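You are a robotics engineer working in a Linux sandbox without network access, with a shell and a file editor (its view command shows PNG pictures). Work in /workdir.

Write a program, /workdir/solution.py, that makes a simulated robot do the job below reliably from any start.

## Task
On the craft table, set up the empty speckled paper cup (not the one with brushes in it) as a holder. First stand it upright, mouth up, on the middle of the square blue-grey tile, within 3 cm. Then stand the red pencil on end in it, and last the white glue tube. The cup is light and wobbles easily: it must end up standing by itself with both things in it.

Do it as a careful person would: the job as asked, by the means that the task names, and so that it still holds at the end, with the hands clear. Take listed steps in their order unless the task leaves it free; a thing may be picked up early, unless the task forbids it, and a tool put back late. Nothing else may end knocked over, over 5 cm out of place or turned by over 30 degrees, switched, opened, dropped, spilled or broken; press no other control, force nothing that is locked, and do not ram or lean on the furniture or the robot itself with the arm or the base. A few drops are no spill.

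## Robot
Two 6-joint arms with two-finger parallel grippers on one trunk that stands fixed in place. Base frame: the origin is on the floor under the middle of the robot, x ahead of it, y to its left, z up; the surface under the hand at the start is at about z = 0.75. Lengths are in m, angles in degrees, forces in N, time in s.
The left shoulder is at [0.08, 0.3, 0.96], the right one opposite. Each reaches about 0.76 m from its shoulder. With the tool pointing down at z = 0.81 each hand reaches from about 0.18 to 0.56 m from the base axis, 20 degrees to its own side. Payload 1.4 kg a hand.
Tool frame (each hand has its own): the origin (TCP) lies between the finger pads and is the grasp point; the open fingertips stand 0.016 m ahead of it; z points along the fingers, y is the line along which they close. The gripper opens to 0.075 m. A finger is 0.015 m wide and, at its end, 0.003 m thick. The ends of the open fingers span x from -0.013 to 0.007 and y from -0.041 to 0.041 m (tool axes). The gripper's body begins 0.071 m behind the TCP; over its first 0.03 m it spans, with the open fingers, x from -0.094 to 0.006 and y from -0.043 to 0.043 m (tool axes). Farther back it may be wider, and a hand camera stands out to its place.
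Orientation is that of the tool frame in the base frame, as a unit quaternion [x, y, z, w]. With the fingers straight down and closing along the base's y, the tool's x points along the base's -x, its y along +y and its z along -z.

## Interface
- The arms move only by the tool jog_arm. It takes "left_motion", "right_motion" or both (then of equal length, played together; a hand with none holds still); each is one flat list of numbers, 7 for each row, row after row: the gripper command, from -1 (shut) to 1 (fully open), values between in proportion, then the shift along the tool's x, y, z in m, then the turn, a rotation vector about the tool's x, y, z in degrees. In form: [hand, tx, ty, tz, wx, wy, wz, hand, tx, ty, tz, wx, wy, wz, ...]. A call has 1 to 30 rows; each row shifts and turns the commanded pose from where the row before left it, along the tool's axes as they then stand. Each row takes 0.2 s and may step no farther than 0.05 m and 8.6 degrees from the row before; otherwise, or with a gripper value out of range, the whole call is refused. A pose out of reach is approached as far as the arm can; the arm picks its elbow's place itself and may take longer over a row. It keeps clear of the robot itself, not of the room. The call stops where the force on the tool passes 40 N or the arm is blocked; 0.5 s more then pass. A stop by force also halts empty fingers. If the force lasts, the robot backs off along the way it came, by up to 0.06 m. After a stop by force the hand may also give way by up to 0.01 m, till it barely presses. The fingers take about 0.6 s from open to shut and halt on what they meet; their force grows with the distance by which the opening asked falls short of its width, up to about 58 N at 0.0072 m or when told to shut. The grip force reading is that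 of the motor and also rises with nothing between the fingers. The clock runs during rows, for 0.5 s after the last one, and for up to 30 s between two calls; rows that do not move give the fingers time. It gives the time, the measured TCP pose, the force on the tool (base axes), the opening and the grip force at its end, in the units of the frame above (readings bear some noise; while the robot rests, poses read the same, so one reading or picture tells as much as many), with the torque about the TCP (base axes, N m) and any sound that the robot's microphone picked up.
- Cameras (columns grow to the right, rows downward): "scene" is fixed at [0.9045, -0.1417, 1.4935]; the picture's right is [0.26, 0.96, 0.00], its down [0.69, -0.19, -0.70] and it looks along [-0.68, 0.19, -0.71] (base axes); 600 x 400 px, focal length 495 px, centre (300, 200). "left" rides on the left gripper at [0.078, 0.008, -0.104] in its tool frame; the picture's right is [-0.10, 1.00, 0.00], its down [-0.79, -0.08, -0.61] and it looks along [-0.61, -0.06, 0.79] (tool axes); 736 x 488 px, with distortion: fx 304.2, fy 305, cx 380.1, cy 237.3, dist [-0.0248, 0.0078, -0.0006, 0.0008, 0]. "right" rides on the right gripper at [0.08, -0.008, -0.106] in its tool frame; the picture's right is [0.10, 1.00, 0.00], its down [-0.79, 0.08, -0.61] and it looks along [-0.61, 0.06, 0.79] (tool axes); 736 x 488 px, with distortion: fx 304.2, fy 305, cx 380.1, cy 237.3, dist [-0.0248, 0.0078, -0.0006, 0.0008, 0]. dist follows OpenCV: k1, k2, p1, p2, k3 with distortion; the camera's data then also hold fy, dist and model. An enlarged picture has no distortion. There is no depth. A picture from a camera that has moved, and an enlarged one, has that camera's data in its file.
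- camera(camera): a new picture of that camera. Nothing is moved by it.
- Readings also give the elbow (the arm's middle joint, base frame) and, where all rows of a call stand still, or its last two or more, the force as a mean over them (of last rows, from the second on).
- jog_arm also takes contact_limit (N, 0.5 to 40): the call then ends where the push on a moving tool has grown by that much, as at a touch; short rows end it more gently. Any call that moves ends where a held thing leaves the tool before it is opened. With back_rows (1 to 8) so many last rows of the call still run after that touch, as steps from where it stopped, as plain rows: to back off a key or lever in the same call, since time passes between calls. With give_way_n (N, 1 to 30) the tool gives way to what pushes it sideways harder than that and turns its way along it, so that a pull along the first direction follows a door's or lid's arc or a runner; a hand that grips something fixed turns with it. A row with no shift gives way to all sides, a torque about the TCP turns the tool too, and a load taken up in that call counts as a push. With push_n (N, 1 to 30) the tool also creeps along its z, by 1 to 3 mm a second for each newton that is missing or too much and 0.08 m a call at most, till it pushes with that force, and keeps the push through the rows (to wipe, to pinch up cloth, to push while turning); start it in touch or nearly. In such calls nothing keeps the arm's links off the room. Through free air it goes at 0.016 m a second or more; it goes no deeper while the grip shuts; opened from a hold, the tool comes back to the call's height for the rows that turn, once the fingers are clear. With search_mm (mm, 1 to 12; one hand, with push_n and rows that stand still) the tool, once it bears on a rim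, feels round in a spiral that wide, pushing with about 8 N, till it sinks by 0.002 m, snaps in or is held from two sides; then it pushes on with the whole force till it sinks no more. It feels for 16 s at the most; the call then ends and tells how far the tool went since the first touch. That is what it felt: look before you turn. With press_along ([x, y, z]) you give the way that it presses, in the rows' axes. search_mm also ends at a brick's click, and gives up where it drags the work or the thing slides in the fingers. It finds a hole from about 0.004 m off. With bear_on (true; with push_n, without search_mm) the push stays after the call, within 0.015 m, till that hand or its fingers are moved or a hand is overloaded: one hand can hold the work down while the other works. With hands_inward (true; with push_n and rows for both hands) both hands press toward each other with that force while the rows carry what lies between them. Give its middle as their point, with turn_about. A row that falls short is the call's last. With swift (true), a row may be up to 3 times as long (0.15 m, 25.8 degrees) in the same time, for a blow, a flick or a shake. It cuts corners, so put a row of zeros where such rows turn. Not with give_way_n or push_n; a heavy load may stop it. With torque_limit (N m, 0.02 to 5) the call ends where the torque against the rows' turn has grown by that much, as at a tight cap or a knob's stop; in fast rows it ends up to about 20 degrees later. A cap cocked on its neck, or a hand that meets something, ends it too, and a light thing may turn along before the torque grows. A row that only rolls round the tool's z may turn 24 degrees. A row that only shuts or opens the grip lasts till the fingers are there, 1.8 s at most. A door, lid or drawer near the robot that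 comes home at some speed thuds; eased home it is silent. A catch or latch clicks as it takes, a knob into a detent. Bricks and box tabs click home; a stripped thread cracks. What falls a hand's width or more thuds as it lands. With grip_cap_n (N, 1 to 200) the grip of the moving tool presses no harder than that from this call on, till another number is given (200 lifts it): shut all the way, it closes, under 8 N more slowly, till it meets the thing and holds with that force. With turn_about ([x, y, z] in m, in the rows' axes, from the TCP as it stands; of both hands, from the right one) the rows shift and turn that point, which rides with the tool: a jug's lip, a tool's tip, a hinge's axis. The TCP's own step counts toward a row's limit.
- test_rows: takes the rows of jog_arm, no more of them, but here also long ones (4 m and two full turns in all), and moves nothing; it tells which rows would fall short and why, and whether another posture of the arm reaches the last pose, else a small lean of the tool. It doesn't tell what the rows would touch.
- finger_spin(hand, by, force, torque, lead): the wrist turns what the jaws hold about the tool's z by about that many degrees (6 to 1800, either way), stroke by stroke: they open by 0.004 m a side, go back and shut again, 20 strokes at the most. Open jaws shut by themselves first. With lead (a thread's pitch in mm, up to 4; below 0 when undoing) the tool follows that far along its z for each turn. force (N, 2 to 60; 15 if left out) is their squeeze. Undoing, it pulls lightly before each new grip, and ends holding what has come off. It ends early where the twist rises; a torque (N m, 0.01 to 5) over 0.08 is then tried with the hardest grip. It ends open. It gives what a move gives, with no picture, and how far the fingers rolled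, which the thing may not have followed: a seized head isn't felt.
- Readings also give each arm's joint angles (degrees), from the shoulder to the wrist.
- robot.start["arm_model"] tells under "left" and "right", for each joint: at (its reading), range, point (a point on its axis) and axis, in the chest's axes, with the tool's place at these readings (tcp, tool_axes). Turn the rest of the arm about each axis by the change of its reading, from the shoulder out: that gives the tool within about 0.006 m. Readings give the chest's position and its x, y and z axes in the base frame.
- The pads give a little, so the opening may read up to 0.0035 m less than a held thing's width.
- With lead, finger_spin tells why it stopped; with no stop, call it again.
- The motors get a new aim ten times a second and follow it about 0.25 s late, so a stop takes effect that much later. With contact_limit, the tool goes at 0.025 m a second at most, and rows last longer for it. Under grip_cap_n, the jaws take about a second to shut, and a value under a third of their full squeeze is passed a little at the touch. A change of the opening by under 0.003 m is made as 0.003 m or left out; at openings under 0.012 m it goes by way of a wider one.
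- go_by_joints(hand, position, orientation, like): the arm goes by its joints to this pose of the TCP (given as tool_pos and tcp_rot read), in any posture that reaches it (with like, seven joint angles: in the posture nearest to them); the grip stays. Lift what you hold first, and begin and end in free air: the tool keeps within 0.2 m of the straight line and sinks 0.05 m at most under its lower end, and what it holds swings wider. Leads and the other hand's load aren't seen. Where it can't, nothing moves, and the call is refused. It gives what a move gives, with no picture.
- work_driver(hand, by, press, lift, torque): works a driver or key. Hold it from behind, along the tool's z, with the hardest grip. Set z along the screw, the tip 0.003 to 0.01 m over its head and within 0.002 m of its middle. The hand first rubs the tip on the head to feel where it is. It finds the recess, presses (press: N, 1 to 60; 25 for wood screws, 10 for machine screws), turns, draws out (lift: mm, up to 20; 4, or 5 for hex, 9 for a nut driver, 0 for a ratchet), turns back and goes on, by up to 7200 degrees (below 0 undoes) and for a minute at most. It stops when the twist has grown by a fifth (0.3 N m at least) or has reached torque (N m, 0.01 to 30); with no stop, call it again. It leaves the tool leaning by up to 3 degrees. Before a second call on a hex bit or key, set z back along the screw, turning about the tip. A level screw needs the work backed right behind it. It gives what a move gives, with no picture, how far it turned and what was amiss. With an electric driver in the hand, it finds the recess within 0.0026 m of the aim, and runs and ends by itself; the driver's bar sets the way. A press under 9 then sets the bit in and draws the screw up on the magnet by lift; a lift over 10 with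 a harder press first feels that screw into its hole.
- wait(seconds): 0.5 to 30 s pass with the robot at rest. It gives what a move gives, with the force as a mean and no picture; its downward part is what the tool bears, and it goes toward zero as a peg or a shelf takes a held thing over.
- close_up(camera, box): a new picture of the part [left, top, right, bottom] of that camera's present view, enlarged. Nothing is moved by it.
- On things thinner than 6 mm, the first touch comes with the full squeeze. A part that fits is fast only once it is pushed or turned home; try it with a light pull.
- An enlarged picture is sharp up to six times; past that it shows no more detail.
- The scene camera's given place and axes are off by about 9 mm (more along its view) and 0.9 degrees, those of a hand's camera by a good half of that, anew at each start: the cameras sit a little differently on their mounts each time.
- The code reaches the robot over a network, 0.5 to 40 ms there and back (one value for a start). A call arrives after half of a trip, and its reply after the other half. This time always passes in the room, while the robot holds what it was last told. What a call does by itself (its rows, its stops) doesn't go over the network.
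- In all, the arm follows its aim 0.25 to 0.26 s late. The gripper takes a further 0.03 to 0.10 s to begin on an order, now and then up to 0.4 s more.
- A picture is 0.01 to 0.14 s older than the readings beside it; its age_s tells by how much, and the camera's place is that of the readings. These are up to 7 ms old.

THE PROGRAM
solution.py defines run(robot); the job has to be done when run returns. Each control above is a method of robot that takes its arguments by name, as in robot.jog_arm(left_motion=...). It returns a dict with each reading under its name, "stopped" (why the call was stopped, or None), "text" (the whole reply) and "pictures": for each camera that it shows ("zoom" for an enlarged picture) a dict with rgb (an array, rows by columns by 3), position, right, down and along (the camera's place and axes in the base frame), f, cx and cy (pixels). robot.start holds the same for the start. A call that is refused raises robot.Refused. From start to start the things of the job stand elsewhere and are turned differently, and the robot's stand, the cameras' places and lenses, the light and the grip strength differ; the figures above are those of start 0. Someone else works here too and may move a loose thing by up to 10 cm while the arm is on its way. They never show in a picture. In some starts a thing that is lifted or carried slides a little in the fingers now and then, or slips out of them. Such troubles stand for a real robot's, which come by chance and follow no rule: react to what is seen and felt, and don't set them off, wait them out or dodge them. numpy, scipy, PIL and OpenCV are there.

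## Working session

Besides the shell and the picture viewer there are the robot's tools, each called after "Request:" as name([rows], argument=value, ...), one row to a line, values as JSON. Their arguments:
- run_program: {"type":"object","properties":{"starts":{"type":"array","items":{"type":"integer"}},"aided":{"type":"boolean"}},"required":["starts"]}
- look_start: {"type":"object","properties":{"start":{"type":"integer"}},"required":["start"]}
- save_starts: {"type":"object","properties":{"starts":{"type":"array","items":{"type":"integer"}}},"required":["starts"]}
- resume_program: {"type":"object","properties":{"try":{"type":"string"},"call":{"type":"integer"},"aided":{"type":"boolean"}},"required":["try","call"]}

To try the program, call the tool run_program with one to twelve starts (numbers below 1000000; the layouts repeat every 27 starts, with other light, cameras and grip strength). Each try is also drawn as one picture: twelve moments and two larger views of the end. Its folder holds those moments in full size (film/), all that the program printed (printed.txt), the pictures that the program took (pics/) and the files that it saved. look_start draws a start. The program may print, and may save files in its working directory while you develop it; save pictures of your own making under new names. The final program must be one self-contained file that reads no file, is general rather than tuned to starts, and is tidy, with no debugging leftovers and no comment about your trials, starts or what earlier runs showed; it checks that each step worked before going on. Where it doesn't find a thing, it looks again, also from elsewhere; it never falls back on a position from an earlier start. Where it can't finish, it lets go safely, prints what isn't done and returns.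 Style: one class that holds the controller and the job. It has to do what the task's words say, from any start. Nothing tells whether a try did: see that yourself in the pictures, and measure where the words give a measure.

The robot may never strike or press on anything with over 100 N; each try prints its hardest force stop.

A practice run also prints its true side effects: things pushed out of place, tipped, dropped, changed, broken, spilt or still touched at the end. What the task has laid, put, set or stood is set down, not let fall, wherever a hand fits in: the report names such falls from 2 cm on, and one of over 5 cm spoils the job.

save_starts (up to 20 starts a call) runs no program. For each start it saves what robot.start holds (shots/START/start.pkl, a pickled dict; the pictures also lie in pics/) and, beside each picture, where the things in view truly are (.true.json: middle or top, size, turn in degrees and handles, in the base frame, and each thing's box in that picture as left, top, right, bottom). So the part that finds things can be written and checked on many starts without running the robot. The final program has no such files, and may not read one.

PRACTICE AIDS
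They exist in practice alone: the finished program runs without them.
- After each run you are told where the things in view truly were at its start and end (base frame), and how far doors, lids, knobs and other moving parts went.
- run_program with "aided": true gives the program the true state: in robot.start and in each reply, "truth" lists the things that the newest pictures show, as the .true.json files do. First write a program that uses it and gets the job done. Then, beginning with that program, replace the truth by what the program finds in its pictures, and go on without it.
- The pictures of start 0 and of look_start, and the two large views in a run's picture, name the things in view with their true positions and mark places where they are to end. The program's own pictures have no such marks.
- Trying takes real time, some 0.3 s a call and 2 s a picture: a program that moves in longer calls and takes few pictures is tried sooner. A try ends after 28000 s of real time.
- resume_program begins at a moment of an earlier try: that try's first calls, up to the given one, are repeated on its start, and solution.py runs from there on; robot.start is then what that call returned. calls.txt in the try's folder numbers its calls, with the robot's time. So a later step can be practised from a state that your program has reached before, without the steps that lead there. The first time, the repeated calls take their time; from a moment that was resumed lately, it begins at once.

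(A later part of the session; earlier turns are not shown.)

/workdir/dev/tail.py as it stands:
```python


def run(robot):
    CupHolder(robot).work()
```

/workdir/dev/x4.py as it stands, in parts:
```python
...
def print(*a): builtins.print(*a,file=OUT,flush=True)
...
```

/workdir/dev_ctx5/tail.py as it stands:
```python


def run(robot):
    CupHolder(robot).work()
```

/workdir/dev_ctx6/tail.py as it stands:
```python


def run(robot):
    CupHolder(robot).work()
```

Request:
run_program(starts=[502,503,504,505,506,507,508,509,510,511,512,514])

```text
start 502: the program ran to its end; ended at 545 s after 239 calls; force stops 0; side effects: none; picture: runs/038_start502/film.png
truly, at the start (base frame, m): paper cup middle [0.602, -0.032, 0.806], turned -90.0 degrees; work tile top [0.359, -0.05, 0.756], turned -95.0 degrees; pencil middle [0.509, 0.197, 0.754], turned 4.0 degrees; glue tube middle [0.441, -0.197, 0.756], turned -86.0 degrees; unpainted bear middle [0.351, 0.28, 0.754], turned -110.0 degrees; unpainted heart middle [0.449, 0.316, 0.754], turned -125.0 degrees; bear key charm middle [0.446, -0.267, 0.754], turned -90.0 degrees; yellow swivel ring middle [0.455, -0.317, 0.752], turned to -0.0 degrees (shut -100.0, open 100.0); unpainted heart middle [0.434, 0.25, 0.754], turned -80.0 degrees; clay cat charm middle [0.46, -0.34, 0.757], turned -90.0 degrees; acrylic clay roller middle [0.41, 0.393, 0.762], turned -87.0 degrees; mobile phone middle [0.377, -0.399, 0.755], turned -83.0 degrees; unpainted bear middle [0.371, 0.21, 0.754], turned -75.0 degrees; clay star bead middle [0.462, -0.216, 0.754], turned -91.0 degrees; glue cap middle [0.492, -0.194, 0.759], turned -86.0 degrees; case snap tab middle [0.57, -0.252, 0.817],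 turned to -0.0 degrees (shut 0.0, open 25.0)
truly, at the end (base frame, m): paper cup middle [0.363, -0.053, 0.812], turned -103.0 degrees; work tile top [0.359, -0.05, 0.756], turned -95.0 degrees; pencil middle [0.38, -0.073, 0.845], turned -49.0 degrees; glue tube middle [0.365, -0.048, 0.811], turned 112.0 degrees; unpainted bear middle [0.351, 0.28, 0.754], turned -110.0 degrees; unpainted heart middle [0.449, 0.316, 0.754], turned -125.0 degrees; unpainted heart middle [0.434, 0.25, 0.754], turned -80.0 degrees; bear key charm middle [0.446, -0.267, 0.754], turned -90.0 degrees; acrylic clay roller middle [0.41, 0.393, 0.762], turned -87.0 degrees; yellow swivel ring middle [0.455, -0.317, 0.752], turned to 1.0 degrees (shut -100.0, open 100.0); clay cat charm middle [0.46, -0.34, 0.757], turned -90.0 degrees; unpainted bear middle [0.371, 0.21, 0.754], turned -75.0 degrees; mobile phone middle [0.377, -0.399, 0.755], turned -83.0 degrees; clay star bead middle [0.475, -0.227, 0.754], turned -74.0 degrees; case snap tab middle [0.57, -0.252, 0.817], turned to -0.0 degrees (shut 0.0, open 25.0); star key clasp middle [0.461, -0.152, 0.752], turned -90.0 degrees
truly, parts that move: yellow swivel ring turns from -100 (shut) to 100 (open) degrees: -0 at the start, -0 to 1 on the way, 1 at the end; case snap tab turns from 0 (shut) to 25 (open) degrees: -0 at the start, -0 to -0 on the way, -0 at the end; blue clasp gate turns from 0 (shut) to 28 (open) degrees: -0 at the start, -0 to -0 on the way, -0 at the end; blue swivel ring turns from 0 (shut) to 360 (open) degrees: -0 at the start, -0 to -0 on the way, -0 at the end; case lid turns from 0 (shut) to 136 (open) degrees: 136.2 at the start, 136.2 to 136.2 on the way, 136.2 at the end; box flap turns from 178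 (shut) to 0 (open) degrees: -0 at the start, -0 to -0 on the way, -0 at the end; pliers handle turns from 0 (shut) to 34 (open) degrees: -0 at the start, -0 to -0 on the way, -0 at the end; chain link turns from -100 (shut) to 100 (open) degrees: -0 at the start, -0 to -0 on the way, 0 at the end
Trouble: the right arm did not get where it was sent (stopped in row 14 (right hand): the held thing left the tool; the commanded pose is now the measured one).
Done: the cup stands on the tile with the pencil and the glue tube in it.

start 503: the program ran to its end; ended at 569 s after 264 calls; force stops 0; side effects: none; picture: runs/038_start503/film.png
truly, at the start (base frame, m): paper cup middle [0.602, 0.018, 0.806], turned -90.0 degrees; work tile top [0.42, 0.0, 0.756], turned -90.0 degrees; pencil middle [0.328, 0.176, 0.754], turned -89.0 degrees; glue tube middle [0.441, -0.147, 0.756], turned -86.0 degrees; unpainted heart middle [0.434, 0.3, 0.754], turned -80.0 degrees; mobile phone middle [0.377, -0.349, 0.755], turned -83.0 degrees; unpainted bear middle [0.371, 0.26, 0.754], turned -75.0 degrees; clay cat charm middle [0.46, -0.29, 0.757], turned -90.0 degrees; unpainted bear middle [0.351, 0.33, 0.754], turned -110.0 degrees; yellow swivel ring middle [0.455, -0.267, 0.752], turned to -0.0 degrees (shut -100.0, open 100.0); phone side button middle [0.412, -0.384, 0.755], slid to -0.0 (shut 0.0, open 0.001); unpainted heart middle [0.449, 0.366, 0.754], turned -125.0 degrees; bear key charm middle [0.446, -0.217, 0.754], turned -90.0 degrees; acrylic clay roller middle [0.41, 0.443, 0.762], turned -87.0 degrees; clay star bead middle [0.462, -0.166, 0.754], turned -91.0 degrees; findings case middle [0.566, -0.289, 0.758], turned -15.0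 degrees
truly, at the end (base frame, m): paper cup middle [0.43, -0.002, 0.812], turned -94.0 degrees; work tile top [0.42, 0.0, 0.756], turned -90.0 degrees; pencil middle [0.405, -0.005, 0.844], turned -169.0 degrees; glue tube middle [0.434, 0.006, 0.812], turned 16.0 degrees; mobile phone middle [0.377, -0.349, 0.755], turned -83.0 degrees; unpainted bear middle [0.371, 0.26, 0.754], turned -75.0 degrees; unpainted bear middle [0.351, 0.33, 0.754], turned -110.0 degrees; unpainted heart middle [0.434, 0.3, 0.754], turned -80.0 degrees; clay cat charm middle [0.46, -0.29, 0.757], turned -90.0 degrees; yellow swivel ring middle [0.455, -0.267, 0.752], turned to -0.0 degrees (shut -100.0, open 100.0); phone side button middle [0.412, -0.384, 0.755], slid to -0.0 (shut 0.0, open 0.001); unpainted heart middle [0.449, 0.366, 0.754], turned -125.0 degrees; bear key charm middle [0.446, -0.217, 0.754], turned -90.0 degrees; acrylic clay roller middle [0.41, 0.443, 0.762], turned -87.0 degrees; clay star bead middle [0.462, -0.166, 0.754], turned -91.0 degrees; case snap tab middle [0.57, -0.202, 0.817], turned to -0.0 degrees (shut 0.0, open 25.0)
truly, parts that move: yellow swivel ring turns from -100 (shut) to 100 (open) degrees: -0 at the start, -0 to -0 on the way, -0 at the end; phone side button slides from 0 (shut) to 1 (open) mm: -0 at the start, -0 to -0 on the way, -0 at the end; blue clasp gate turns from 0 (shut) to 28 (open) degrees: -0 at the start, -0 to -0 on the way, -0 at the end; blue swivel ring turns from 0 (shut) to 360 (open) degrees: -0 at the start, -0 to -0 on the way, -0 at the end; case snap tab turns from 0 (shut) to 25 (open) degrees: -0 at the start, -0 to -0 on the way, -0 at the end; case lid turns from 0 (shut) to 136 (open) degrees: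 136.2 at the start, 136.2 to 136.2 on the way, 136.2 at the end; pliers handle turns from 0 (shut) to 34 (open) degrees: -0 at the start, -0 to -0 on the way, -0 at the end; box flap turns from 178 (shut) to 0 (open) degrees: -0 at the start, -0 to -0 on the way, -0 at the end
Trouble: the glue tube sits so in the fingers that it cannot go into the cup.
Done: the cup stands on the tile with the pencil and the glue tube in it.

start 504: the program ran to its end; ended at 511 s after 245 calls; force stops 0; side effects: none; picture: runs/038_start504/film.png
truly, at the start (base frame, m): paper cup middle [0.552, 0.018, 0.806], turned -90.0 degrees; work tile top [0.347, 0.013, 0.756], turned -3.0 degrees; pencil middle [0.522, 0.23, 0.754], turned 17.0 degrees; glue tube middle [0.391, -0.147, 0.756], turned -86.0 degrees; clay cat charm middle [0.41, -0.29, 0.757], turned -90.0 degrees; unpainted heart middle [0.384, 0.3, 0.754], turned -80.0 degrees; yellow swivel ring middle [0.405, -0.267, 0.752], turned to -0.0 degrees (shut -100.0, open 100.0); unpainted heart middle [0.399, 0.366, 0.754], turned -125.0 degrees; mobile phone middle [0.327, -0.349, 0.755], turned -83.0 degrees; phone side button middle [0.362, -0.384, 0.755], slid to -0.0 (shut 0.0, open 0.001); bear key charm middle [0.396, -0.217, 0.754], turned -90.0 degrees; unpainted bear middle [0.321, 0.26, 0.754], turned -75.0 degrees; unpainted bear middle [0.301, 0.33, 0.754], turned -110.0 degrees; case snap tab middle [0.52, -0.202, 0.817], turned to -0.0 degrees (shut 0.0, open 25.0); findings case middle [0.516, -0.289, 0.758], turned -15.0 degrees; jump ring middle [0.523, -0.309, 0.752], turned -30.0 degrees
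truly, at the end (base frame, m): paper cup middle [0.348, 0.005, 0.812], turned -103.0 degrees; work tile top [0.347, 0.013, 0.756], turned -3.0 degrees; pencil middle [0.364, -0.016, 0.845], turned -45.0 degrees; glue tube middle [0.351, 0.009, 0.811], turned -76.0 degrees; clay cat charm middle [0.41, -0.29, 0.757], turned -90.0 degrees; unpainted heart middle [0.384, 0.3, 0.754], turned -80.0 degrees; yellow swivel ring middle [0.405, -0.267, 0.752], turned to -0.0 degrees (shut -100.0, open 100.0); unpainted heart middle [0.399, 0.366, 0.754], turned -125.0 degrees; unpainted bear middle [0.321, 0.26, 0.754], turned -75.0 degrees; case snap tab middle [0.52, -0.202, 0.817], turned to -0.0 degrees (shut 0.0, open 25.0); bear key charm middle [0.396, -0.217, 0.754], turned -90.0 degrees; mobile phone middle [0.327, -0.349, 0.755], turned -83.0 degrees; unpainted bear middle [0.301, 0.33, 0.754], turned -110.0 degrees; phone side button middle [0.362, -0.384, 0.755], slid to -0.0 (shut 0.0, open 0.001); case lid middle [0.533, -0.226, 0.786], turned to 136.2 degrees (shut 0.0, open 136.0); findings case middle [0.516, -0.289, 0.758], turned -15.0 degrees
truly, parts that move: yellow swivel ring turns from -100 (shut) to 100 (open) degrees: -0 at the start, -0 to -0 on the way, -0 at the end; phone side button slides from 0 (shut) to 1 (open) mm: -0 at the start, -0 to -0 on the way, -0 at the end; case snap tab turns from 0 (shut) to 25 (open) degrees: -0 at the start, -0 to -0 on the way, -0 at the end; blue clasp gate turns from 0 (shut) to 28 (open) degrees: -0 at the start, -0 to -0 on the way, -0 at the end; blue swivel ring turns from 0 (shut) to 360 (open) degrees: -0 at the start, -0 to -0 on the way, -0 at the end; pliers handle turns from 0 (shut) to 34 (open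) degrees: -0 at the start, -0 to -0 on the way, -0 at the end; case lid turns from 0 (shut) to 136 (open) degrees: 136.2 at the start, 136.2 to 136.2 on the way, 136.2 at the end; box flap turns from 178 (shut) to 0 (open) degrees: -0 at the start, -0 to -0 on the way, -0 at the end
Done: the cup stands on the tile with the pencil and the glue tube in it.

start 505: the program ran to its end; ended at 481 s after 223 calls; force stops 0; side effects: none; picture: runs/038_start505/film.png
truly, at the start (base frame, m): paper cup middle [0.652, 0.018, 0.806], turned -90.0 degrees; work tile top [0.47, 0.0, 0.756], turned -90.0 degrees; pencil middle [0.559, 0.249, 0.754], turned -89.0 degrees; glue tube middle [0.491, -0.147, 0.756], turned -86.0 degrees; unpainted bear middle [0.401, 0.33, 0.754], turned -110.0 degrees; unpainted bear middle [0.421, 0.26, 0.754], turned -75.0 degrees; mobile phone middle [0.427, -0.349, 0.755], turned -83.0 degrees; unpainted heart middle [0.484, 0.3, 0.754], turned -80.0 degrees; clay cat charm middle [0.51, -0.29, 0.757], turned -90.0 degrees; yellow swivel ring middle [0.505, -0.267, 0.752], turned to -0.0 degrees (shut -100.0, open 100.0); unpainted heart middle [0.499, 0.366, 0.754], turned -125.0 degrees; bear key charm middle [0.496, -0.217, 0.754], turned -90.0 degrees; acrylic clay roller middle [0.46, 0.443, 0.762], turned -87.0 degrees; clay star bead middle [0.512, -0.166, 0.754], turned -91.0 degrees; star key clasp middle [0.45, -0.499, 0.752], turned -90.0 degrees; glue cap middle [0.542, -0.144, 0.759], turned -86.0 degrees
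truly, at the end (base frame, m): paper cup middle [0.474, -0.003, 0.812], turned -100.0 degrees; work tile top [0.47, 0.0, 0.756], turned -90.0 degrees; pencil middle [0.496, -0.018, 0.845], turned -32.0 degrees; glue tube middle [0.477, 0.003, 0.811], turned -72.0 degrees; unpainted bear middle [0.401, 0.33, 0.754], turned -110.0 degrees; mobile phone middle [0.427, -0.349, 0.755], turned -83.0 degrees; unpainted bear middle [0.421, 0.26, 0.754], turned -75.0 degrees; unpainted heart middle [0.484, 0.3, 0.754], turned -80.0 degrees; clay cat charm middle [0.51, -0.29, 0.757], turned -90.0 degrees; yellow swivel ring middle [0.505, -0.267, 0.752], turned to -0.0 degrees (shut -100.0, open 100.0); bear key charm middle [0.496, -0.217, 0.754], turned -90.0 degrees; unpainted heart middle [0.499, 0.366, 0.754], turned -125.0 degrees; acrylic clay roller middle [0.46, 0.443, 0.762], turned -87.0 degrees; clay star bead middle [0.512, -0.166, 0.754], turned -91.0 degrees; case snap tab middle [0.62, -0.202, 0.817], turned to -0.0 degrees (shut 0.0, open 25.0); star key clasp middle [0.45, -0.499, 0.752], turned -90.0 degrees
truly, parts that move: yellow swivel ring turns from -100 (shut) to 100 (open) degrees: -0 at the start, -0 to -0 on the way, -0 at the end; blue clasp gate turns from 0 (shut) to 28 (open) degrees: -0 at the start, -0 to -0 on the way, -0 at the end; blue swivel ring turns from 0 (shut) to 360 (open) degrees: -0 at the start, -0 to -0 on the way, -0 at the end; chain link turns from -100 (shut) to 100 (open) degrees: -0 at the start, -0 to -0 on the way, -0 at the end; chain link turns from -100 (shut) to 100 (open) degrees: -0.1 at the start, -0.1 to -0.1 on the way, -0.1 at the end; case snap tab turns from 0 (shut) to 25 (open) degrees: -0 at the start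, -0 to -0 on the way, -0 at the end; box flap turns from 178 (shut) to 0 (open) degrees: -0 at the start, -0 to -0 on the way, -0 at the end; chain link turns from -100 (shut) to 100 (open) degrees: -0 at the start, -0.1 to 1.1 on the way, 1.1 at the end
Trouble: the paper cup is no longer where it was.
Done: the cup stands on the tile with the pencil and the glue tube in it.

start 506: the program ran to its end; ended at 437 s after 201 calls; force stops 0; side effects: none; picture: runs/038_start506/film.png
truly, at the start (base frame, m): paper cup middle [0.602, 0.068, 0.806], turned -90.0 degrees; work tile top [0.408, 0.058, 0.756], turned 85.0 degrees; pencil middle [0.471, 0.214, 0.754], turned -2.0 degrees; glue tube middle [0.441, -0.097, 0.756], turned -86.0 degrees; mobile phone middle [0.377, -0.299, 0.755], turned -83.0 degrees; phone side button middle [0.412, -0.334, 0.755], slid to -0.0 (shut 0.0, open 0.001); unpainted bear middle [0.371, 0.31, 0.754], turned -75.0 degrees; unpainted heart middle [0.434, 0.35, 0.754], turned -80.0 degrees; clay cat charm middle [0.46, -0.24, 0.757], turned -90.0 degrees; unpainted bear middle [0.351, 0.38, 0.754], turned -110.0 degrees; yellow swivel ring middle [0.455, -0.217, 0.752], turned to -0.0 degrees (shut -100.0, open 100.0); unpainted heart middle [0.449, 0.416, 0.754], turned -125.0 degrees; bear key charm middle [0.446, -0.167, 0.754], turned -90.0 degrees; star key clasp middle [0.4, -0.449, 0.752], turned -90.0 degrees; pink clasp gate middle [0.393, -0.458, 0.752], turned to -0.0 degrees (shut 0.0, open 28.0); pink swivel ring middle [0.412, -0.472, 0.752], turned to -0.0 degrees (shut 0.0, open 360.0)
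truly, at the end (base frame, m): paper cup middle [0.419, 0.056, 0.812], turned -102.0 degrees; work tile top [0.408, 0.058, 0.756], turned 85.0 degrees; pencil middle [0.44, 0.04, 0.845], turned -40.0 degrees; glue tube middle [0.422, 0.057, 0.811], turned -59.0 degrees; mobile phone middle [0.377, -0.299, 0.755], turned -83.0 degrees; unpainted bear middle [0.371, 0.31, 0.754], turned -75.0 degrees; phone side button middle [0.412, -0.334, 0.755], slid to -0.0 (shut 0.0, open 0.001); unpainted heart middle [0.434, 0.35, 0.754], turned -80.0 degrees; unpainted bear middle [0.351, 0.38, 0.754], turned -110.0 degrees; clay cat charm middle [0.46, -0.24, 0.757], turned -90.0 degrees; yellow swivel ring middle [0.455, -0.217, 0.752], turned to -0.0 degrees (shut -100.0, open 100.0); unpainted heart middle [0.449, 0.416, 0.754], turned -125.0 degrees; bear key charm middle [0.446, -0.167, 0.754], turned -90.0 degrees; star key clasp middle [0.4, -0.449, 0.752], turned -90.0 degrees; pink clasp gate middle [0.393, -0.458, 0.752], turned to -0.0 degrees (shut 0.0, open 28.0); glue cap middle [0.444, 0.069, 0.854], turned -59.0 degrees
truly, parts that move: phone side button slides from 0 (shut) to 1 (open) mm: -0 at the start, -0 to -0 on the way, -0 at the end; yellow swivel ring turns from -100 (shut) to 100 (open) degrees: -0 at the start, -0 to -0 on the way, -0 at the end; pink clasp gate turns from 0 (shut) to 28 (open) degrees: -0 at the start, -0 to -0 on the way, -0 at the end; pink swivel ring turns from 0 (shut) to 360 (open) degrees: -0 at the start, -0 to -0 on the way, -0 at the end; blue clasp gate turns from 0 (shut) to 28 (open) degrees: -0 at the start, -0 to -0 on the way, -0 at the end; blue swivel ring turns from 0 (shut) to 360 (open) degrees: -0 at the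 start, -0 to -0 on the way, -0 at the end; case snap tab turns from 0 (shut) to 25 (open) degrees: -0 at the start, -0 to -0 on the way, -0 at the end; case lid turns from 0 (shut) to 136 (open) degrees: 136.2 at the start, 136.2 to 136.2 on the way, 136.2 at the end
Done: the cup stands on the tile with the pencil and the glue tube in it.

start 507: the program ran to its end; ended at 450 s after 218 calls; force stops 0; side effects: none; picture: runs/038_start507/film.png
truly, at the start (base frame, m): paper cup middle [0.652, 0.018, 0.806], turned -90.0 degrees; work tile top [0.429, 0.043, 0.756], turned -159.0 degrees; pencil middle [0.498, 0.182, 0.754], turned 163.0 degrees; glue tube middle [0.491, -0.147, 0.756], turned -86.0 degrees; unpainted bear middle [0.401, 0.33, 0.754], turned -110.0 degrees; unpainted bear middle [0.421, 0.26, 0.754], turned -75.0 degrees; mobile phone middle [0.427, -0.349, 0.755], turned -83.0 degrees; unpainted heart middle [0.484, 0.3, 0.754], turned -80.0 degrees; clay cat charm middle [0.51, -0.29, 0.757], turned -90.0 degrees; yellow swivel ring middle [0.505, -0.267, 0.752], turned to -0.0 degrees (shut -100.0, open 100.0); unpainted heart middle [0.499, 0.366, 0.754], turned -125.0 degrees; bear key charm middle [0.496, -0.217, 0.754], turned -90.0 degrees; acrylic clay roller middle [0.46, 0.443, 0.762], turned -87.0 degrees; clay star bead middle [0.512, -0.166, 0.754], turned -91.0 degrees; star key clasp middle [0.45, -0.499, 0.752], turned -90.0 degrees; pink clasp gate middle [0.443, -0.508, 0.752], turned to -0.0 degrees (shut 0.0, open 28.0)
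truly, at the end (base frame, m): paper cup middle [0.431, 0.043, 0.812], turned -93.0 degrees; work tile top [0.429, 0.043, 0.756], turned -159.0 degrees; pencil middle [0.453, 0.027, 0.845], turned 137.0 degrees; glue tube middle [0.44, 0.052, 0.814], turned -61.0 degrees; unpainted bear middle [0.401, 0.33, 0.754], turned -110.0 degrees; unpainted bear middle [0.421, 0.26, 0.754], turned -75.0 degrees; mobile phone middle [0.427, -0.349, 0.755], turned -83.0 degrees; unpainted heart middle [0.484, 0.3, 0.754], turned -80.0 degrees; clay cat charm middle [0.51, -0.29, 0.757], turned -90.0 degrees; yellow swivel ring middle [0.505, -0.267, 0.752], turned to -0.0 degrees (shut -100.0, open 100.0); unpainted heart middle [0.499, 0.366, 0.754], turned -125.0 degrees; bear key charm middle [0.496, -0.217, 0.754], turned -90.0 degrees; acrylic clay roller middle [0.46, 0.443, 0.762], turned -87.0 degrees; glue cap middle [0.457, 0.061, 0.861], turned -61.0 degrees; clay star bead middle [0.512, -0.166, 0.754], turned -91.0 degrees; star key clasp middle [0.45, -0.499, 0.752], turned -90.0 degrees
truly, parts that move: yellow swivel ring turns from -100 (shut) to 100 (open) degrees: -0 at the start, -0 to -0 on the way, -0 at the end; pink clasp gate turns from 0 (shut) to 28 (open) degrees: -0 at the start, -0 to -0 on the way, -0 at the end; blue clasp gate turns from 0 (shut) to 28 (open) degrees: -0 at the start, -0 to -0 on the way, -0 at the end; blue swivel ring turns from 0 (shut) to 360 (open) degrees: -0 at the start, -0 to -0 on the way, -0 at the end; case snap tab turns from 0 (shut) to 25 (open) degrees: -0 at the start, -0 to -0 on the way, -0 at the end; case lid turns from 0 (shut) to 136 (open) degrees: 136.2 at the start, 136.2 to 136.2 on the way, 136.2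 at the end; pliers handle turns from 0 (shut) to 34 (open) degrees: -0 at the start, -0 to -0 on the way, -0 at the end; box flap turns from 178 (shut) to 0 (open) degrees: -0 at the start, -0 to -0 on the way, -0 at the end
Done: the cup stands on the tile with the pencil and the glue tube in it.

start 508: the program ran to its end; ended at 538 s after 238 calls; force stops 0; side effects: none; picture: runs/038_start508/film.png
truly, at the start (base frame, m): paper cup middle [0.652, -0.032, 0.806], turned -90.0 degrees; work tile top [0.426, -0.015, 0.756], turned -43.0 degrees; pencil middle [0.616, 0.147, 0.754], turned 9.0 degrees; glue tube middle [0.491, -0.197, 0.756], turned -86.0 degrees; unpainted bear middle [0.401, 0.28, 0.754], turned -110.0 degrees; unpainted bear middle [0.421, 0.21, 0.754], turned -75.0 degrees; acrylic clay roller middle [0.46, 0.393, 0.762], turned -87.0 degrees; mobile phone middle [0.427, -0.399, 0.755], turned -83.0 degrees; unpainted heart middle [0.484, 0.25, 0.754], turned -80.0 degrees; bear key charm middle [0.496, -0.267, 0.754], turned -90.0 degrees; unpainted heart middle [0.499, 0.316, 0.754], turned -125.0 degrees; yellow swivel ring middle [0.505, -0.317, 0.752], turned to -0.0 degrees (shut -100.0, open 100.0); clay cat charm middle [0.51, -0.34, 0.757], turned -90.0 degrees; clay star bead middle [0.512, -0.216, 0.754], turned -91.0 degrees; glue cap middle [0.542, -0.194, 0.759], turned -86.0 degrees; star key clasp middle [0.511, -0.152, 0.752], turned -90.0 degrees
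truly, at the end (base frame, m): paper cup middle [0.43, -0.014, 0.812], turned -102.0 degrees; work tile top [0.426, -0.015, 0.756], turned -43.0 degrees; pencil middle [0.446, -0.036, 0.846], turned 121.0 degrees; glue tube middle [0.433, -0.012, 0.811], turned -66.0 degrees; unpainted bear middle [0.401, 0.28, 0.754], turned -110.0 degrees; unpainted bear middle [0.421, 0.21, 0.754], turned -75.0 degrees; acrylic clay roller middle [0.46, 0.393, 0.762], turned -87.0 degrees; mobile phone middle [0.427, -0.399, 0.755], turned -83.0 degrees; unpainted heart middle [0.484, 0.25, 0.754], turned -80.0 degrees; bear key charm middle [0.496, -0.267, 0.754], turned -90.0 degrees; unpainted heart middle [0.499, 0.316, 0.754], turned -125.0 degrees; yellow swivel ring middle [0.505, -0.317, 0.752], turned to -0.0 degrees (shut -100.0, open 100.0); clay cat charm middle [0.51, -0.34, 0.757], turned -90.0 degrees; clay star bead middle [0.512, -0.216, 0.754], turned -91.0 degrees; star key clasp middle [0.511, -0.152, 0.752], turned -90.0 degrees; case snap tab middle [0.62, -0.252, 0.817], turned to -0.0 degrees (shut 0.0, open 25.0)
truly, parts that move: yellow swivel ring turns from -100 (shut) to 100 (open) degrees: -0 at the start, -0 to -0 on the way, -0 at the end; blue clasp gate turns from 0 (shut) to 28 (open) degrees: -0 at the start, -0 to -0 on the way, -0 at the end; blue swivel ring turns from 0 (shut) to 360 (open) degrees: -0 at the start, -0 to -0 on the way, -0 at the end; case snap tab turns from 0 (shut) to 25 (open) degrees: -0 at the start, -0 to -0 on the way, -0 at the end; case lid turns from 0 (shut) to 136 (open) degrees: 136.2 at the start, 136.2 to 136.2 on the way, 136.2 at the end; box flap turns from 178 (shut) to 0 (open) degrees: -0 at the start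, -0 to -0 on the way, -0 at the end; pliers handle turns from 0 (shut) to 34 (open) degrees: -0 at the start, -0 to -0 on the way, -0 at the end; box spine turns from 90 (shut) to 0 (open) degrees: 0 at the start, 0 to 0 on the way, 0 at the end
Done: the cup stands on the tile with the pencil and the glue tube in it.

start 509: the program ran to its end; ended at 566 s after 271 calls; force stops 0; side effects: none; picture: runs/038_start509/film.png
truly, at the start (base frame, m): paper cup middle [0.602, -0.032, 0.806], turned -90.0 degrees; work tile top [0.42, -0.05, 0.756], turned -90.0 degrees; pencil middle [0.524, 0.173, 0.754], turned -27.0 degrees; glue tube middle [0.441, -0.197, 0.756], turned -86.0 degrees; unpainted bear middle [0.351, 0.28, 0.754], turned -110.0 degrees; bear key charm middle [0.446, -0.267, 0.754], turned -90.0 degrees; unpainted heart middle [0.449, 0.316, 0.754], turned -125.0 degrees; yellow swivel ring middle [0.455, -0.317, 0.752], turned to -0.0 degrees (shut -100.0, open 100.0); unpainted heart middle [0.434, 0.25, 0.754], turned -80.0 degrees; clay cat charm middle [0.46, -0.34, 0.757], turned -90.0 degrees; acrylic clay roller middle [0.41, 0.393, 0.762], turned -87.0 degrees; unpainted bear middle [0.371, 0.21, 0.754], turned -75.0 degrees; mobile phone middle [0.377, -0.399, 0.755], turned -83.0 degrees; clay star bead middle [0.462, -0.216, 0.754], turned -91.0 degrees; glue cap middle [0.492, -0.194, 0.759], turned -86.0 degrees; case snap tab middle [0.57, -0.252, 0.817], turned to -0.0 degrees (shut 0.0, open 25.0)
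truly, at the end (base frame, m): paper cup middle [0.422, -0.054, 0.812], turned -99.0 degrees; work tile top [0.42, -0.05, 0.756], turned -90.0 degrees; pencil middle [0.401, -0.035, 0.845], turned -44.0 degrees; glue tube middle [0.427, -0.051, 0.811], turned -17.0 degrees; unpainted bear middle [0.351, 0.28, 0.754], turned -110.0 degrees; bear key charm middle [0.446, -0.267, 0.754], turned -90.0 degrees; unpainted heart middle [0.434, 0.25, 0.754], turned -80.0 degrees; unpainted heart middle [0.449, 0.316, 0.754], turned -125.0 degrees; yellow swivel ring middle [0.455, -0.317, 0.752], turned to -0.0 degrees (shut -100.0, open 100.0); clay cat charm middle [0.46, -0.34, 0.757], turned -90.0 degrees; unpainted bear middle [0.371, 0.21, 0.754], turned -75.0 degrees; acrylic clay roller middle [0.41, 0.393, 0.762], turned -87.0 degrees; mobile phone middle [0.377, -0.399, 0.755], turned -83.0 degrees; clay star bead middle [0.462, -0.216, 0.754], turned -91.0 degrees; case snap tab middle [0.57, -0.252, 0.817], turned to -0.0 degrees (shut 0.0, open 25.0); star key clasp middle [0.461, -0.152, 0.752], turned -90.0 degrees
truly, parts that move: yellow swivel ring turns from -100 (shut) to 100 (open) degrees: -0 at the start, -0 to -0 on the way, -0 at the end; case snap tab turns from 0 (shut) to 25 (open) degrees: -0 at the start, -0 to -0 on the way, -0 at the end; blue clasp gate turns from 0 (shut) to 28 (open) degrees: -0 at the start, -0 to -0 on the way, -0 at the end; blue swivel ring turns from 0 (shut) to 360 (open) degrees: -0 at the start, -0 to -0 on the way, -0 at the end; case lid turns from 0 (shut) to 136 (open) degrees: 136.2 at the start, 136.2 to 136.2 on the way, 136.2 at the end; box flap turns from 178 (shut) to 0 (open) degrees: -0 at the start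, -0 to -0 on the way, -0 at the end; pliers handle turns from 0 (shut) to 34 (open) degrees: -0 at the start, -0 to -0 on the way, -0 at the end; chain link turns from -100 (shut) to 100 (open) degrees: -0.1 at the start, -0.1 to -0.1 on the way, -0.1 at the end
Trouble: the paper cup is no longer where it was.
Done: the cup stands on the tile with the pencil and the glue tube in it.

start 510: the program ran to its end; ended at 535 s after 253 calls; force stops 0; side effects: none; picture: runs/038_start510/film.png
truly, at the start (base frame, m): paper cup middle [0.602, -0.032, 0.806], turned -90.0 degrees; work tile top [0.401, -0.05, 0.756], turned 101.0 degrees; pencil middle [0.443, 0.155, 0.754], turned 175.0 degrees; glue tube middle [0.441, -0.197, 0.756], turned -86.0 degrees; unpainted bear middle [0.351, 0.28, 0.754], turned -110.0 degrees; bear key charm middle [0.446, -0.267, 0.754], turned -90.0 degrees; unpainted heart middle [0.449, 0.316, 0.754], turned -125.0 degrees; yellow swivel ring middle [0.455, -0.317, 0.752], turned to -0.0 degrees (shut -100.0, open 100.0); unpainted heart middle [0.434, 0.25, 0.754], turned -80.0 degrees; clay cat charm middle [0.46, -0.34, 0.757], turned -90.0 degrees; acrylic clay roller middle [0.41, 0.393, 0.762], turned -87.0 degrees; unpainted bear middle [0.371, 0.21, 0.754], turned -75.0 degrees; mobile phone middle [0.377, -0.399, 0.755], turned -83.0 degrees; clay star bead middle [0.462, -0.216, 0.754], turned -91.0 degrees; glue cap middle [0.492, -0.194, 0.759], turned -86.0 degrees; case snap tab middle [0.57, -0.252, 0.817], turned to -0.0 degrees (shut 0.0, open 25.0)
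truly, at the end (base frame, m): paper cup middle [0.406, -0.049, 0.812], turned -95.0 degrees; work tile top [0.401, -0.05, 0.756], turned 101.0 degrees; pencil middle [0.424, -0.069, 0.845], turned 121.0 degrees; glue tube middle [0.413, -0.039, 0.814], turned -52.0 degrees; unpainted bear middle [0.351, 0.28, 0.754], turned -110.0 degrees; unpainted heart middle [0.449, 0.316, 0.754], turned -125.0 degrees; unpainted heart middle [0.434, 0.25, 0.754], turned -80.0 degrees; bear key charm middle [0.446, -0.267, 0.754], turned -90.0 degrees; acrylic clay roller middle [0.41, 0.393, 0.762], turned -87.0 degrees; yellow swivel ring middle [0.455, -0.317, 0.752], turned to -0.0 degrees (shut -100.0, open 100.0); clay cat charm middle [0.46, -0.34, 0.757], turned -90.0 degrees; unpainted bear middle [0.371, 0.21, 0.754], turned -75.0 degrees; mobile phone middle [0.377, -0.399, 0.755], turned -83.0 degrees; clay star bead middle [0.462, -0.216, 0.754], turned -91.0 degrees; case snap tab middle [0.57, -0.252, 0.817], turned to -0.0 degrees (shut 0.0, open 25.0); star key clasp middle [0.461, -0.152, 0.752], turned -90.0 degrees
truly, parts that move: yellow swivel ring turns from -100 (shut) to 100 (open) degrees: -0 at the start, -0 to -0 on the way, -0 at the end; case snap tab turns from 0 (shut) to 25 (open) degrees: -0 at the start, -0 to -0 on the way, -0 at the end; blue clasp gate turns from 0 (shut) to 28 (open) degrees: -0 at the start, -0 to -0 on the way, -0 at the end; blue swivel ring turns from 0 (shut) to 360 (open) degrees: -0 at the start, -0 to -0 on the way, -0 at the end; case lid turns from 0 (shut) to 136 (open) degrees: 136.2 at the start, 136.2 to 136.2 on the way, 136.2 at the end; box flap turns from 178 (shut) to 0 (open) degrees: -0 at the start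, -0 to -0 on the way, -0 at the end; pliers handle turns from 0 (shut) to 34 (open) degrees: -0 at the start, -0 to -0 on the way, -0 at the end; chain link turns from -100 (shut) to 100 (open) degrees: 0.1 at the start, 0.1 to 0.1 on the way, 0.1 at the end
Trouble: the left arm did not get where it was sent (stopped in row 4 (left hand): the held thing left the tool; the commanded pose is now the measured one).
Done: the cup stands on the tile with the pencil and the glue tube in it.

start 511: the program ran to its end; ended at 431 s after 197 calls; force stops 0; side effects: none; picture: runs/038_start511/film.png
truly, at the start (base frame, m): paper cup middle [0.552, 0.018, 0.806], turned -90.0 degrees; work tile top [0.351, 0.04, 0.756], turned -113.0 degrees; pencil middle [0.332, 0.189, 0.754], turned 180.0 degrees; glue tube middle [0.391, -0.147, 0.756], turned -86.0 degrees; clay cat charm middle [0.41, -0.29, 0.757], turned -90.0 degrees; unpainted heart middle [0.384, 0.3, 0.754], turned -80.0 degrees; yellow swivel ring middle [0.405, -0.267, 0.752], turned to -0.0 degrees (shut -100.0, open 100.0); unpainted heart middle [0.399, 0.366, 0.754], turned -125.0 degrees; bear key charm middle [0.396, -0.217, 0.754], turned -90.0 degrees; mobile phone middle [0.327, -0.349, 0.755], turned -83.0 degrees; unpainted bear middle [0.321, 0.26, 0.754], turned -75.0 degrees; phone side button middle [0.362, -0.384, 0.755], slid to -0.0 (shut 0.0, open 0.001); unpainted bear middle [0.301, 0.33, 0.754], turned -110.0 degrees; case snap tab middle [0.52, -0.202, 0.817], turned to -0.0 degrees (shut 0.0, open 25.0); findings case middle [0.516, -0.289, 0.758], turned -15.0 degrees; case lid middle [0.533, -0.226, 0.786], turned to 136.2 degrees (shut 0.0,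 open 136.0)
truly, at the end (base frame, m): paper cup middle [0.356, 0.04, 0.812], turned -98.0 degrees; pencil middle [0.376, 0.02, 0.845], turned 131.0 degrees; glue tube middle [0.358, 0.043, 0.811], turned -49.0 degrees; clay cat charm middle [0.41, -0.29, 0.757], turned -90.0 degrees; unpainted heart middle [0.384, 0.3, 0.754], turned -80.0 degrees; yellow swivel ring middle [0.405, -0.267, 0.752], turned to -0.0 degrees (shut -100.0, open 100.0); mobile phone middle [0.327, -0.349, 0.755], turned -83.0 degrees; unpainted bear middle [0.321, 0.26, 0.754], turned -75.0 degrees; unpainted heart middle [0.399, 0.366, 0.754], turned -125.0 degrees; bear key charm middle [0.396, -0.217, 0.754], turned -90.0 degrees; case snap tab middle [0.52, -0.202, 0.817], turned to -0.0 degrees (shut 0.0, open 25.0); unpainted bear middle [0.301, 0.33, 0.754], turned -110.0 degrees; phone side button middle [0.362, -0.384, 0.755], slid to -0.0 (shut 0.0, open 0.001); case lid middle [0.533, -0.226, 0.786], turned to 136.2 degrees (shut 0.0, open 136.0); findings case middle [0.516, -0.289, 0.758], turned -15.0 degrees; clay star bead middle [0.412, -0.166, 0.754], turned -91.0 degrees
truly, parts that move: yellow swivel ring turns from -100 (shut) to 100 (open) degrees: -0 at the start, -0 to -0 on the way, -0 at the end; phone side button slides from 0 (shut) to 1 (open) mm: -0 at the start, -0 to -0 on the way, -0 at the end; case snap tab turns from 0 (shut) to 25 (open) degrees: -0 at the start, -0 to -0 on the way, -0 at the end; case lid turns from 0 (shut) to 136 (open) degrees: 136.2 at the start, 136.2 to 136.2 on the way, 136.2 at the end; blue clasp gate turns from 0 (shut) to 28 (open) degrees: -0 at the start, -0 to -0 on the way, -0 at the end; blue swivel ring turns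 from 0 (shut) to 360 (open) degrees: -0 at the start, -0 to -0 on the way, -0 at the end; box flap turns from 178 (shut) to 0 (open) degrees: -0 at the start, -0 to -0 on the way, -0 at the end; pliers handle turns from 0 (shut) to 34 (open) degrees: -0 at the start, -0 to -0 on the way, -0 at the end
Done: the cup stands on the tile with the pencil and the glue tube in it.

start 512: the program ran to its end; ended at 583 s after 256 calls; force stops 0; side effects: none; picture: runs/038_start512/film.png
truly, at the start (base frame, m): paper cup middle [0.552, 0.068, 0.806], turned -90.0 degrees; work tile top [0.316, 0.046, 0.756], turned 86.0 degrees; pencil middle [0.497, 0.238, 0.754], turned -157.0 degrees; glue tube middle [0.391, -0.097, 0.756], turned -86.0 degrees; phone side button middle [0.362, -0.334, 0.755], slid to -0.0 (shut 0.0, open 0.001); clay cat charm middle [0.41, -0.24, 0.757], turned -90.0 degrees; unpainted heart middle [0.384, 0.35, 0.754], turned -80.0 degrees; mobile phone middle [0.327, -0.299, 0.755], turned -83.0 degrees; unpainted bear middle [0.321, 0.31, 0.754], turned -75.0 degrees; yellow swivel ring middle [0.405, -0.217, 0.752], turned to -0.0 degrees (shut -100.0, open 100.0); unpainted heart middle [0.399, 0.416, 0.754], turned -125.0 degrees; unpainted bear middle [0.301, 0.38, 0.754], turned -110.0 degrees; findings case middle [0.516, -0.239, 0.758], turned -15.0 degrees; bear key charm middle [0.396, -0.167, 0.754], turned -90.0 degrees; jump ring middle [0.523, -0.259, 0.752], turned -30.0 degrees; jump ring middle [0.528, -0.242, 0.752], turned -90.0 degrees
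truly, at the end (base frame, m): paper cup middle [0.319, 0.045, 0.812], turned -105.0 degrees; pencil middle [0.337, 0.024, 0.845], turned -58.0 degrees; glue tube middle [0.322, 0.047, 0.811], turned -68.0 degrees; phone side button middle [0.362, -0.334, 0.755], slid to -0.0 (shut 0.0, open 0.001); clay cat charm middle [0.41, -0.24, 0.757], turned -90.0 degrees; mobile phone middle [0.327, -0.299, 0.755], turned -83.0 degrees; unpainted bear middle [0.321, 0.31, 0.754], turned -75.0 degrees; unpainted heart middle [0.384, 0.35, 0.754], turned -80.0 degrees; yellow swivel ring middle [0.405, -0.217, 0.752], turned to -0.0 degrees (shut -100.0, open 100.0); unpainted bear middle [0.301, 0.38, 0.754], turned -110.0 degrees; unpainted heart middle [0.399, 0.416, 0.754], turned -125.0 degrees; bear key charm middle [0.396, -0.167, 0.754], turned -90.0 degrees; case snap tab middle [0.52, -0.152, 0.817], turned to -0.0 degrees (shut 0.0, open 25.0); findings case middle [0.516, -0.239, 0.758], turned -15.0 degrees; case lid middle [0.533, -0.176, 0.786], turned to 136.2 degrees (shut 0.0, open 136.0); jump ring middle [0.537, -0.261, 0.752], turned -10.0 degrees
truly, parts that move: phone side button slides from 0 (shut) to 1 (open) mm: -0 at the start, -0 to -0 on the way, -0 at the end; yellow swivel ring turns from -100 (shut) to 100 (open) degrees: -0 at the start, -0 to -0 on the way, -0 at the end; blue clasp gate turns from 0 (shut) to 28 (open) degrees: -0 at the start, -0 to -0 on the way, -0 at the end; blue swivel ring turns from 0 (shut) to 360 (open) degrees: -0 at the start, -0 to -0 on the way, -0 at the end; case snap tab turns from 0 (shut) to 25 (open) degrees: -0 at the start, -0 to -0 on the way, -0 at the end; case lid turns from 0 (shut) to 136 (open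) degrees: 136.2 at the start, 136.2 to 136.2 on the way, 136.2 at the end; box flap turns from 178 (shut) to 0 (open) degrees: -0 at the start, -0 to -0 on the way, -0 at the end; pliers handle turns from 0 (shut) to 34 (open) degrees: -0 at the start, -0 to -0 on the way, -0 at the end
Trouble: the pencil is no longer where it was.
Done: the cup stands on the tile with the pencil and the glue tube in it.

start 514: the program ran to its end; ended at 430 s after 200 calls; force stops 0; side effects: none; picture: runs/038_start514/film.png
truly, at the start (base frame, m): paper cup middle [0.602, 0.018, 0.806], turned -90.0 degrees; work tile top [0.42, 0.0, 0.756], turned -90.0 degrees; pencil middle [0.391, 0.195, 0.754], turned -174.0 degrees; glue tube middle [0.441, -0.147, 0.756], turned -86.0 degrees; mobile phone middle [0.377, -0.349, 0.755], turned -83.0 degrees; clay cat charm middle [0.46, -0.29, 0.757], turned -90.0 degrees; unpainted heart middle [0.434, 0.3, 0.754], turned -80.0 degrees; unpainted bear middle [0.371, 0.26, 0.754], turned -75.0 degrees; unpainted bear middle [0.351, 0.33, 0.754], turned -110.0 degrees; yellow swivel ring middle [0.455, -0.267, 0.752], turned to -0.0 degrees (shut -100.0, open 100.0); phone side button middle [0.412, -0.384, 0.755], slid to -0.0 (shut 0.0, open 0.001); unpainted heart middle [0.449, 0.366, 0.754], turned -125.0 degrees; bear key charm middle [0.446, -0.217, 0.754], turned -90.0 degrees; acrylic clay roller middle [0.41, 0.443, 0.762], turned -87.0 degrees; clay star bead middle [0.462, -0.166, 0.754], turned -91.0 degrees; case snap tab middle [0.57, -0.202, 0.817], turned to -0.0 degrees (shut 0.0, open 25.0)
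truly, at the end (base frame, m): paper cup middle [0.424, -0.002, 0.812], turned -98.0 degrees; work tile top [0.42, 0.0, 0.756], turned -90.0 degrees; pencil middle [0.445, -0.019, 0.845], turned 146.0 degrees; glue tube middle [0.427, 0.002, 0.811], turned -66.0 degrees; mobile phone middle [0.377, -0.349, 0.755], turned -83.0 degrees; unpainted bear middle [0.351, 0.33, 0.754], turned -110.0 degrees; unpainted bear middle [0.371, 0.26, 0.754], turned -75.0 degrees; unpainted heart middle [0.434, 0.3, 0.754], turned -80.0 degrees; clay cat charm middle [0.46, -0.29, 0.757], turned -90.0 degrees; yellow swivel ring middle [0.455, -0.267, 0.752], turned to -0.0 degrees (shut -100.0, open 100.0); phone side button middle [0.412, -0.384, 0.755], slid to -0.0 (shut 0.0, open 0.001); unpainted heart middle [0.449, 0.366, 0.754], turned -125.0 degrees; bear key charm middle [0.446, -0.217, 0.754], turned -90.0 degrees; acrylic clay roller middle [0.41, 0.443, 0.762], turned -87.0 degrees; clay star bead middle [0.462, -0.166, 0.754], turned -91.0 degrees; case snap tab middle [0.57, -0.202, 0.817], turned to -0.0 degrees (shut 0.0, open 25.0)
truly, parts that move: yellow swivel ring turns from -100 (shut) to 100 (open) degrees: -0 at the start, -0 to -0 on the way, -0 at the end; phone side button slides from 0 (shut) to 1 (open) mm: -0 at the start, -0 to -0 on the way, -0 at the end; case snap tab turns from 0 (shut) to 25 (open) degrees: -0 at the start, -0 to -0 on the way, -0 at the end; blue clasp gate turns from 0 (shut) to 28 (open) degrees: -0 at the start, -0 to -0 on the way, -0 at the end; blue swivel ring turns from 0 (shut) to 360 (open) degrees: -0 at the start, -0 to -0 on the way, -0 at the end; case lid turns from 0 (shut) to 136 (open) degrees: 136.2 at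 the start, 136.2 to 136.2 on the way, 136.2 at the end; pliers handle turns from 0 (shut) to 34 (open) degrees: -0 at the start, -0 to -0 on the way, -0 at the end; box flap turns from 178 (shut) to 0 (open) degrees: -0 at the start, -0 to -0 on the way, -0 at the end
Done: the cup stands on the tile with the pencil and the glue tube in it.
```

```bash
cd /workdir; md5sum solution.py; cat dev/p[0-9].py dev/tail.py | md5sum; ls -d runs/038_*; ls runs/038_start502; wc -l solution.py
```

```text
4388741f2c84ca632d99e26f3e8612e7  solution.py
4388741f2c84ca632d99e26f3e8612e7  -
runs/038_start502
runs/038_start503
runs/038_start504
runs/038_start505
runs/038_start506
runs/038_start507
runs/038_start508
runs/038_start509
runs/038_start510
runs/038_start511
runs/038_start512
runs/038_start514
calls.txt
film
film.png
pics
printed.txt
solution.py
1409 solution.py
```

```bash
cd /workdir; for d in runs/038_start*; do echo "== $d"; cat $d/printed.txt; done
```

```text
== runs/038_start502
Trouble: the right arm did not get where it was sent (stopped in row 14 (right hand): the held thing left the tool; the commanded pose is now the measured one).
Done: the cup stands on the tile with the pencil and the glue tube in it.
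== runs/038_start503
Trouble: the glue tube sits so in the fingers that it cannot go into the cup.
Done: the cup stands on the tile with the pencil and the glue tube in it.
== runs/038_start504
Done: the cup stands on the tile with the pencil and the glue tube in it.
== runs/038_start505
Trouble: the paper cup is no longer where it was.
Done: the cup stands on the tile with the pencil and the glue tube in it.
== runs/038_start506
Done: the cup stands on the tile with the pencil and the glue tube in it.
== runs/038_start507
Done: the cup stands on the tile with the pencil and the glue tube in it.
== runs/038_start508
Done: the cup stands on the tile with the pencil and the glue tube in it.
== runs/038_start509
Trouble: the paper cup is no longer where it was.
Done: the cup stands on the tile with the pencil and the glue tube in it.
== runs/038_start510
Trouble: the left arm did not get where it was sent (stopped in row 4 (left hand): the held thing left the tool; the commanded pose is now the measured one).
Done: the cup stands on the tile with the pencil and the glue tube in it.
== runs/038_start511
Done: the cup stands on the tile with the pencil and the glue tube in it.
== runs/038_start512
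Trouble: the pencil is no longer where it was.
Done: the cup stands on the tile with the pencil and the glue tube in it.
== runs/038_start514
Done: the cup stands on the tile with the pencil and the glue tube in it.
```

```bash
cd /workdir; ls runs/038_start502/film; python3 -c "
from PIL import Image
import glob
for f in sorted(glob.glob('runs/038_start502/film/*')): print(f, Image.open(f).size)
print(Image.open('runs/038_start502/film.png').size)"; grep -n "left the tool" runs/038_start510/calls.txt runs/038_start502/calls.txt | cut -c1-300; wc -l runs/038_start510/calls.txt
```

```text
00_0s.png
01_24s.png
02_54s.png
03_98s.png
04_121s.png
05_145s.png
06_184s.png
07_235s.png
08_283s.png
09_386s.png
10_477s.png
11_545s.png
runs/038_start502/film/00_0s.png (640, 400)
runs/038_start502/film/01_24s.png (640, 400)
runs/038_start502/film/02_54s.png (640, 400)
runs/038_start502/film/03_98s.png (640, 400)
runs/038_start502/film/04_121s.png (640, 400)
runs/038_start502/film/05_145s.png (640, 400)
runs/038_start502/film/06_184s.png (640, 400)
runs/038_start502/film/07_235s.png (640, 400)
runs/038_start502/film/08_283s.png (640, 400)
runs/038_start502/film/09_386s.png (640, 400)
runs/038_start502/film/10_477s.png (640, 400)
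runs/038_start502/film/11_545s.png (640, 400)
(1280, 1000)
253 runs/038_start510/calls.txt
```

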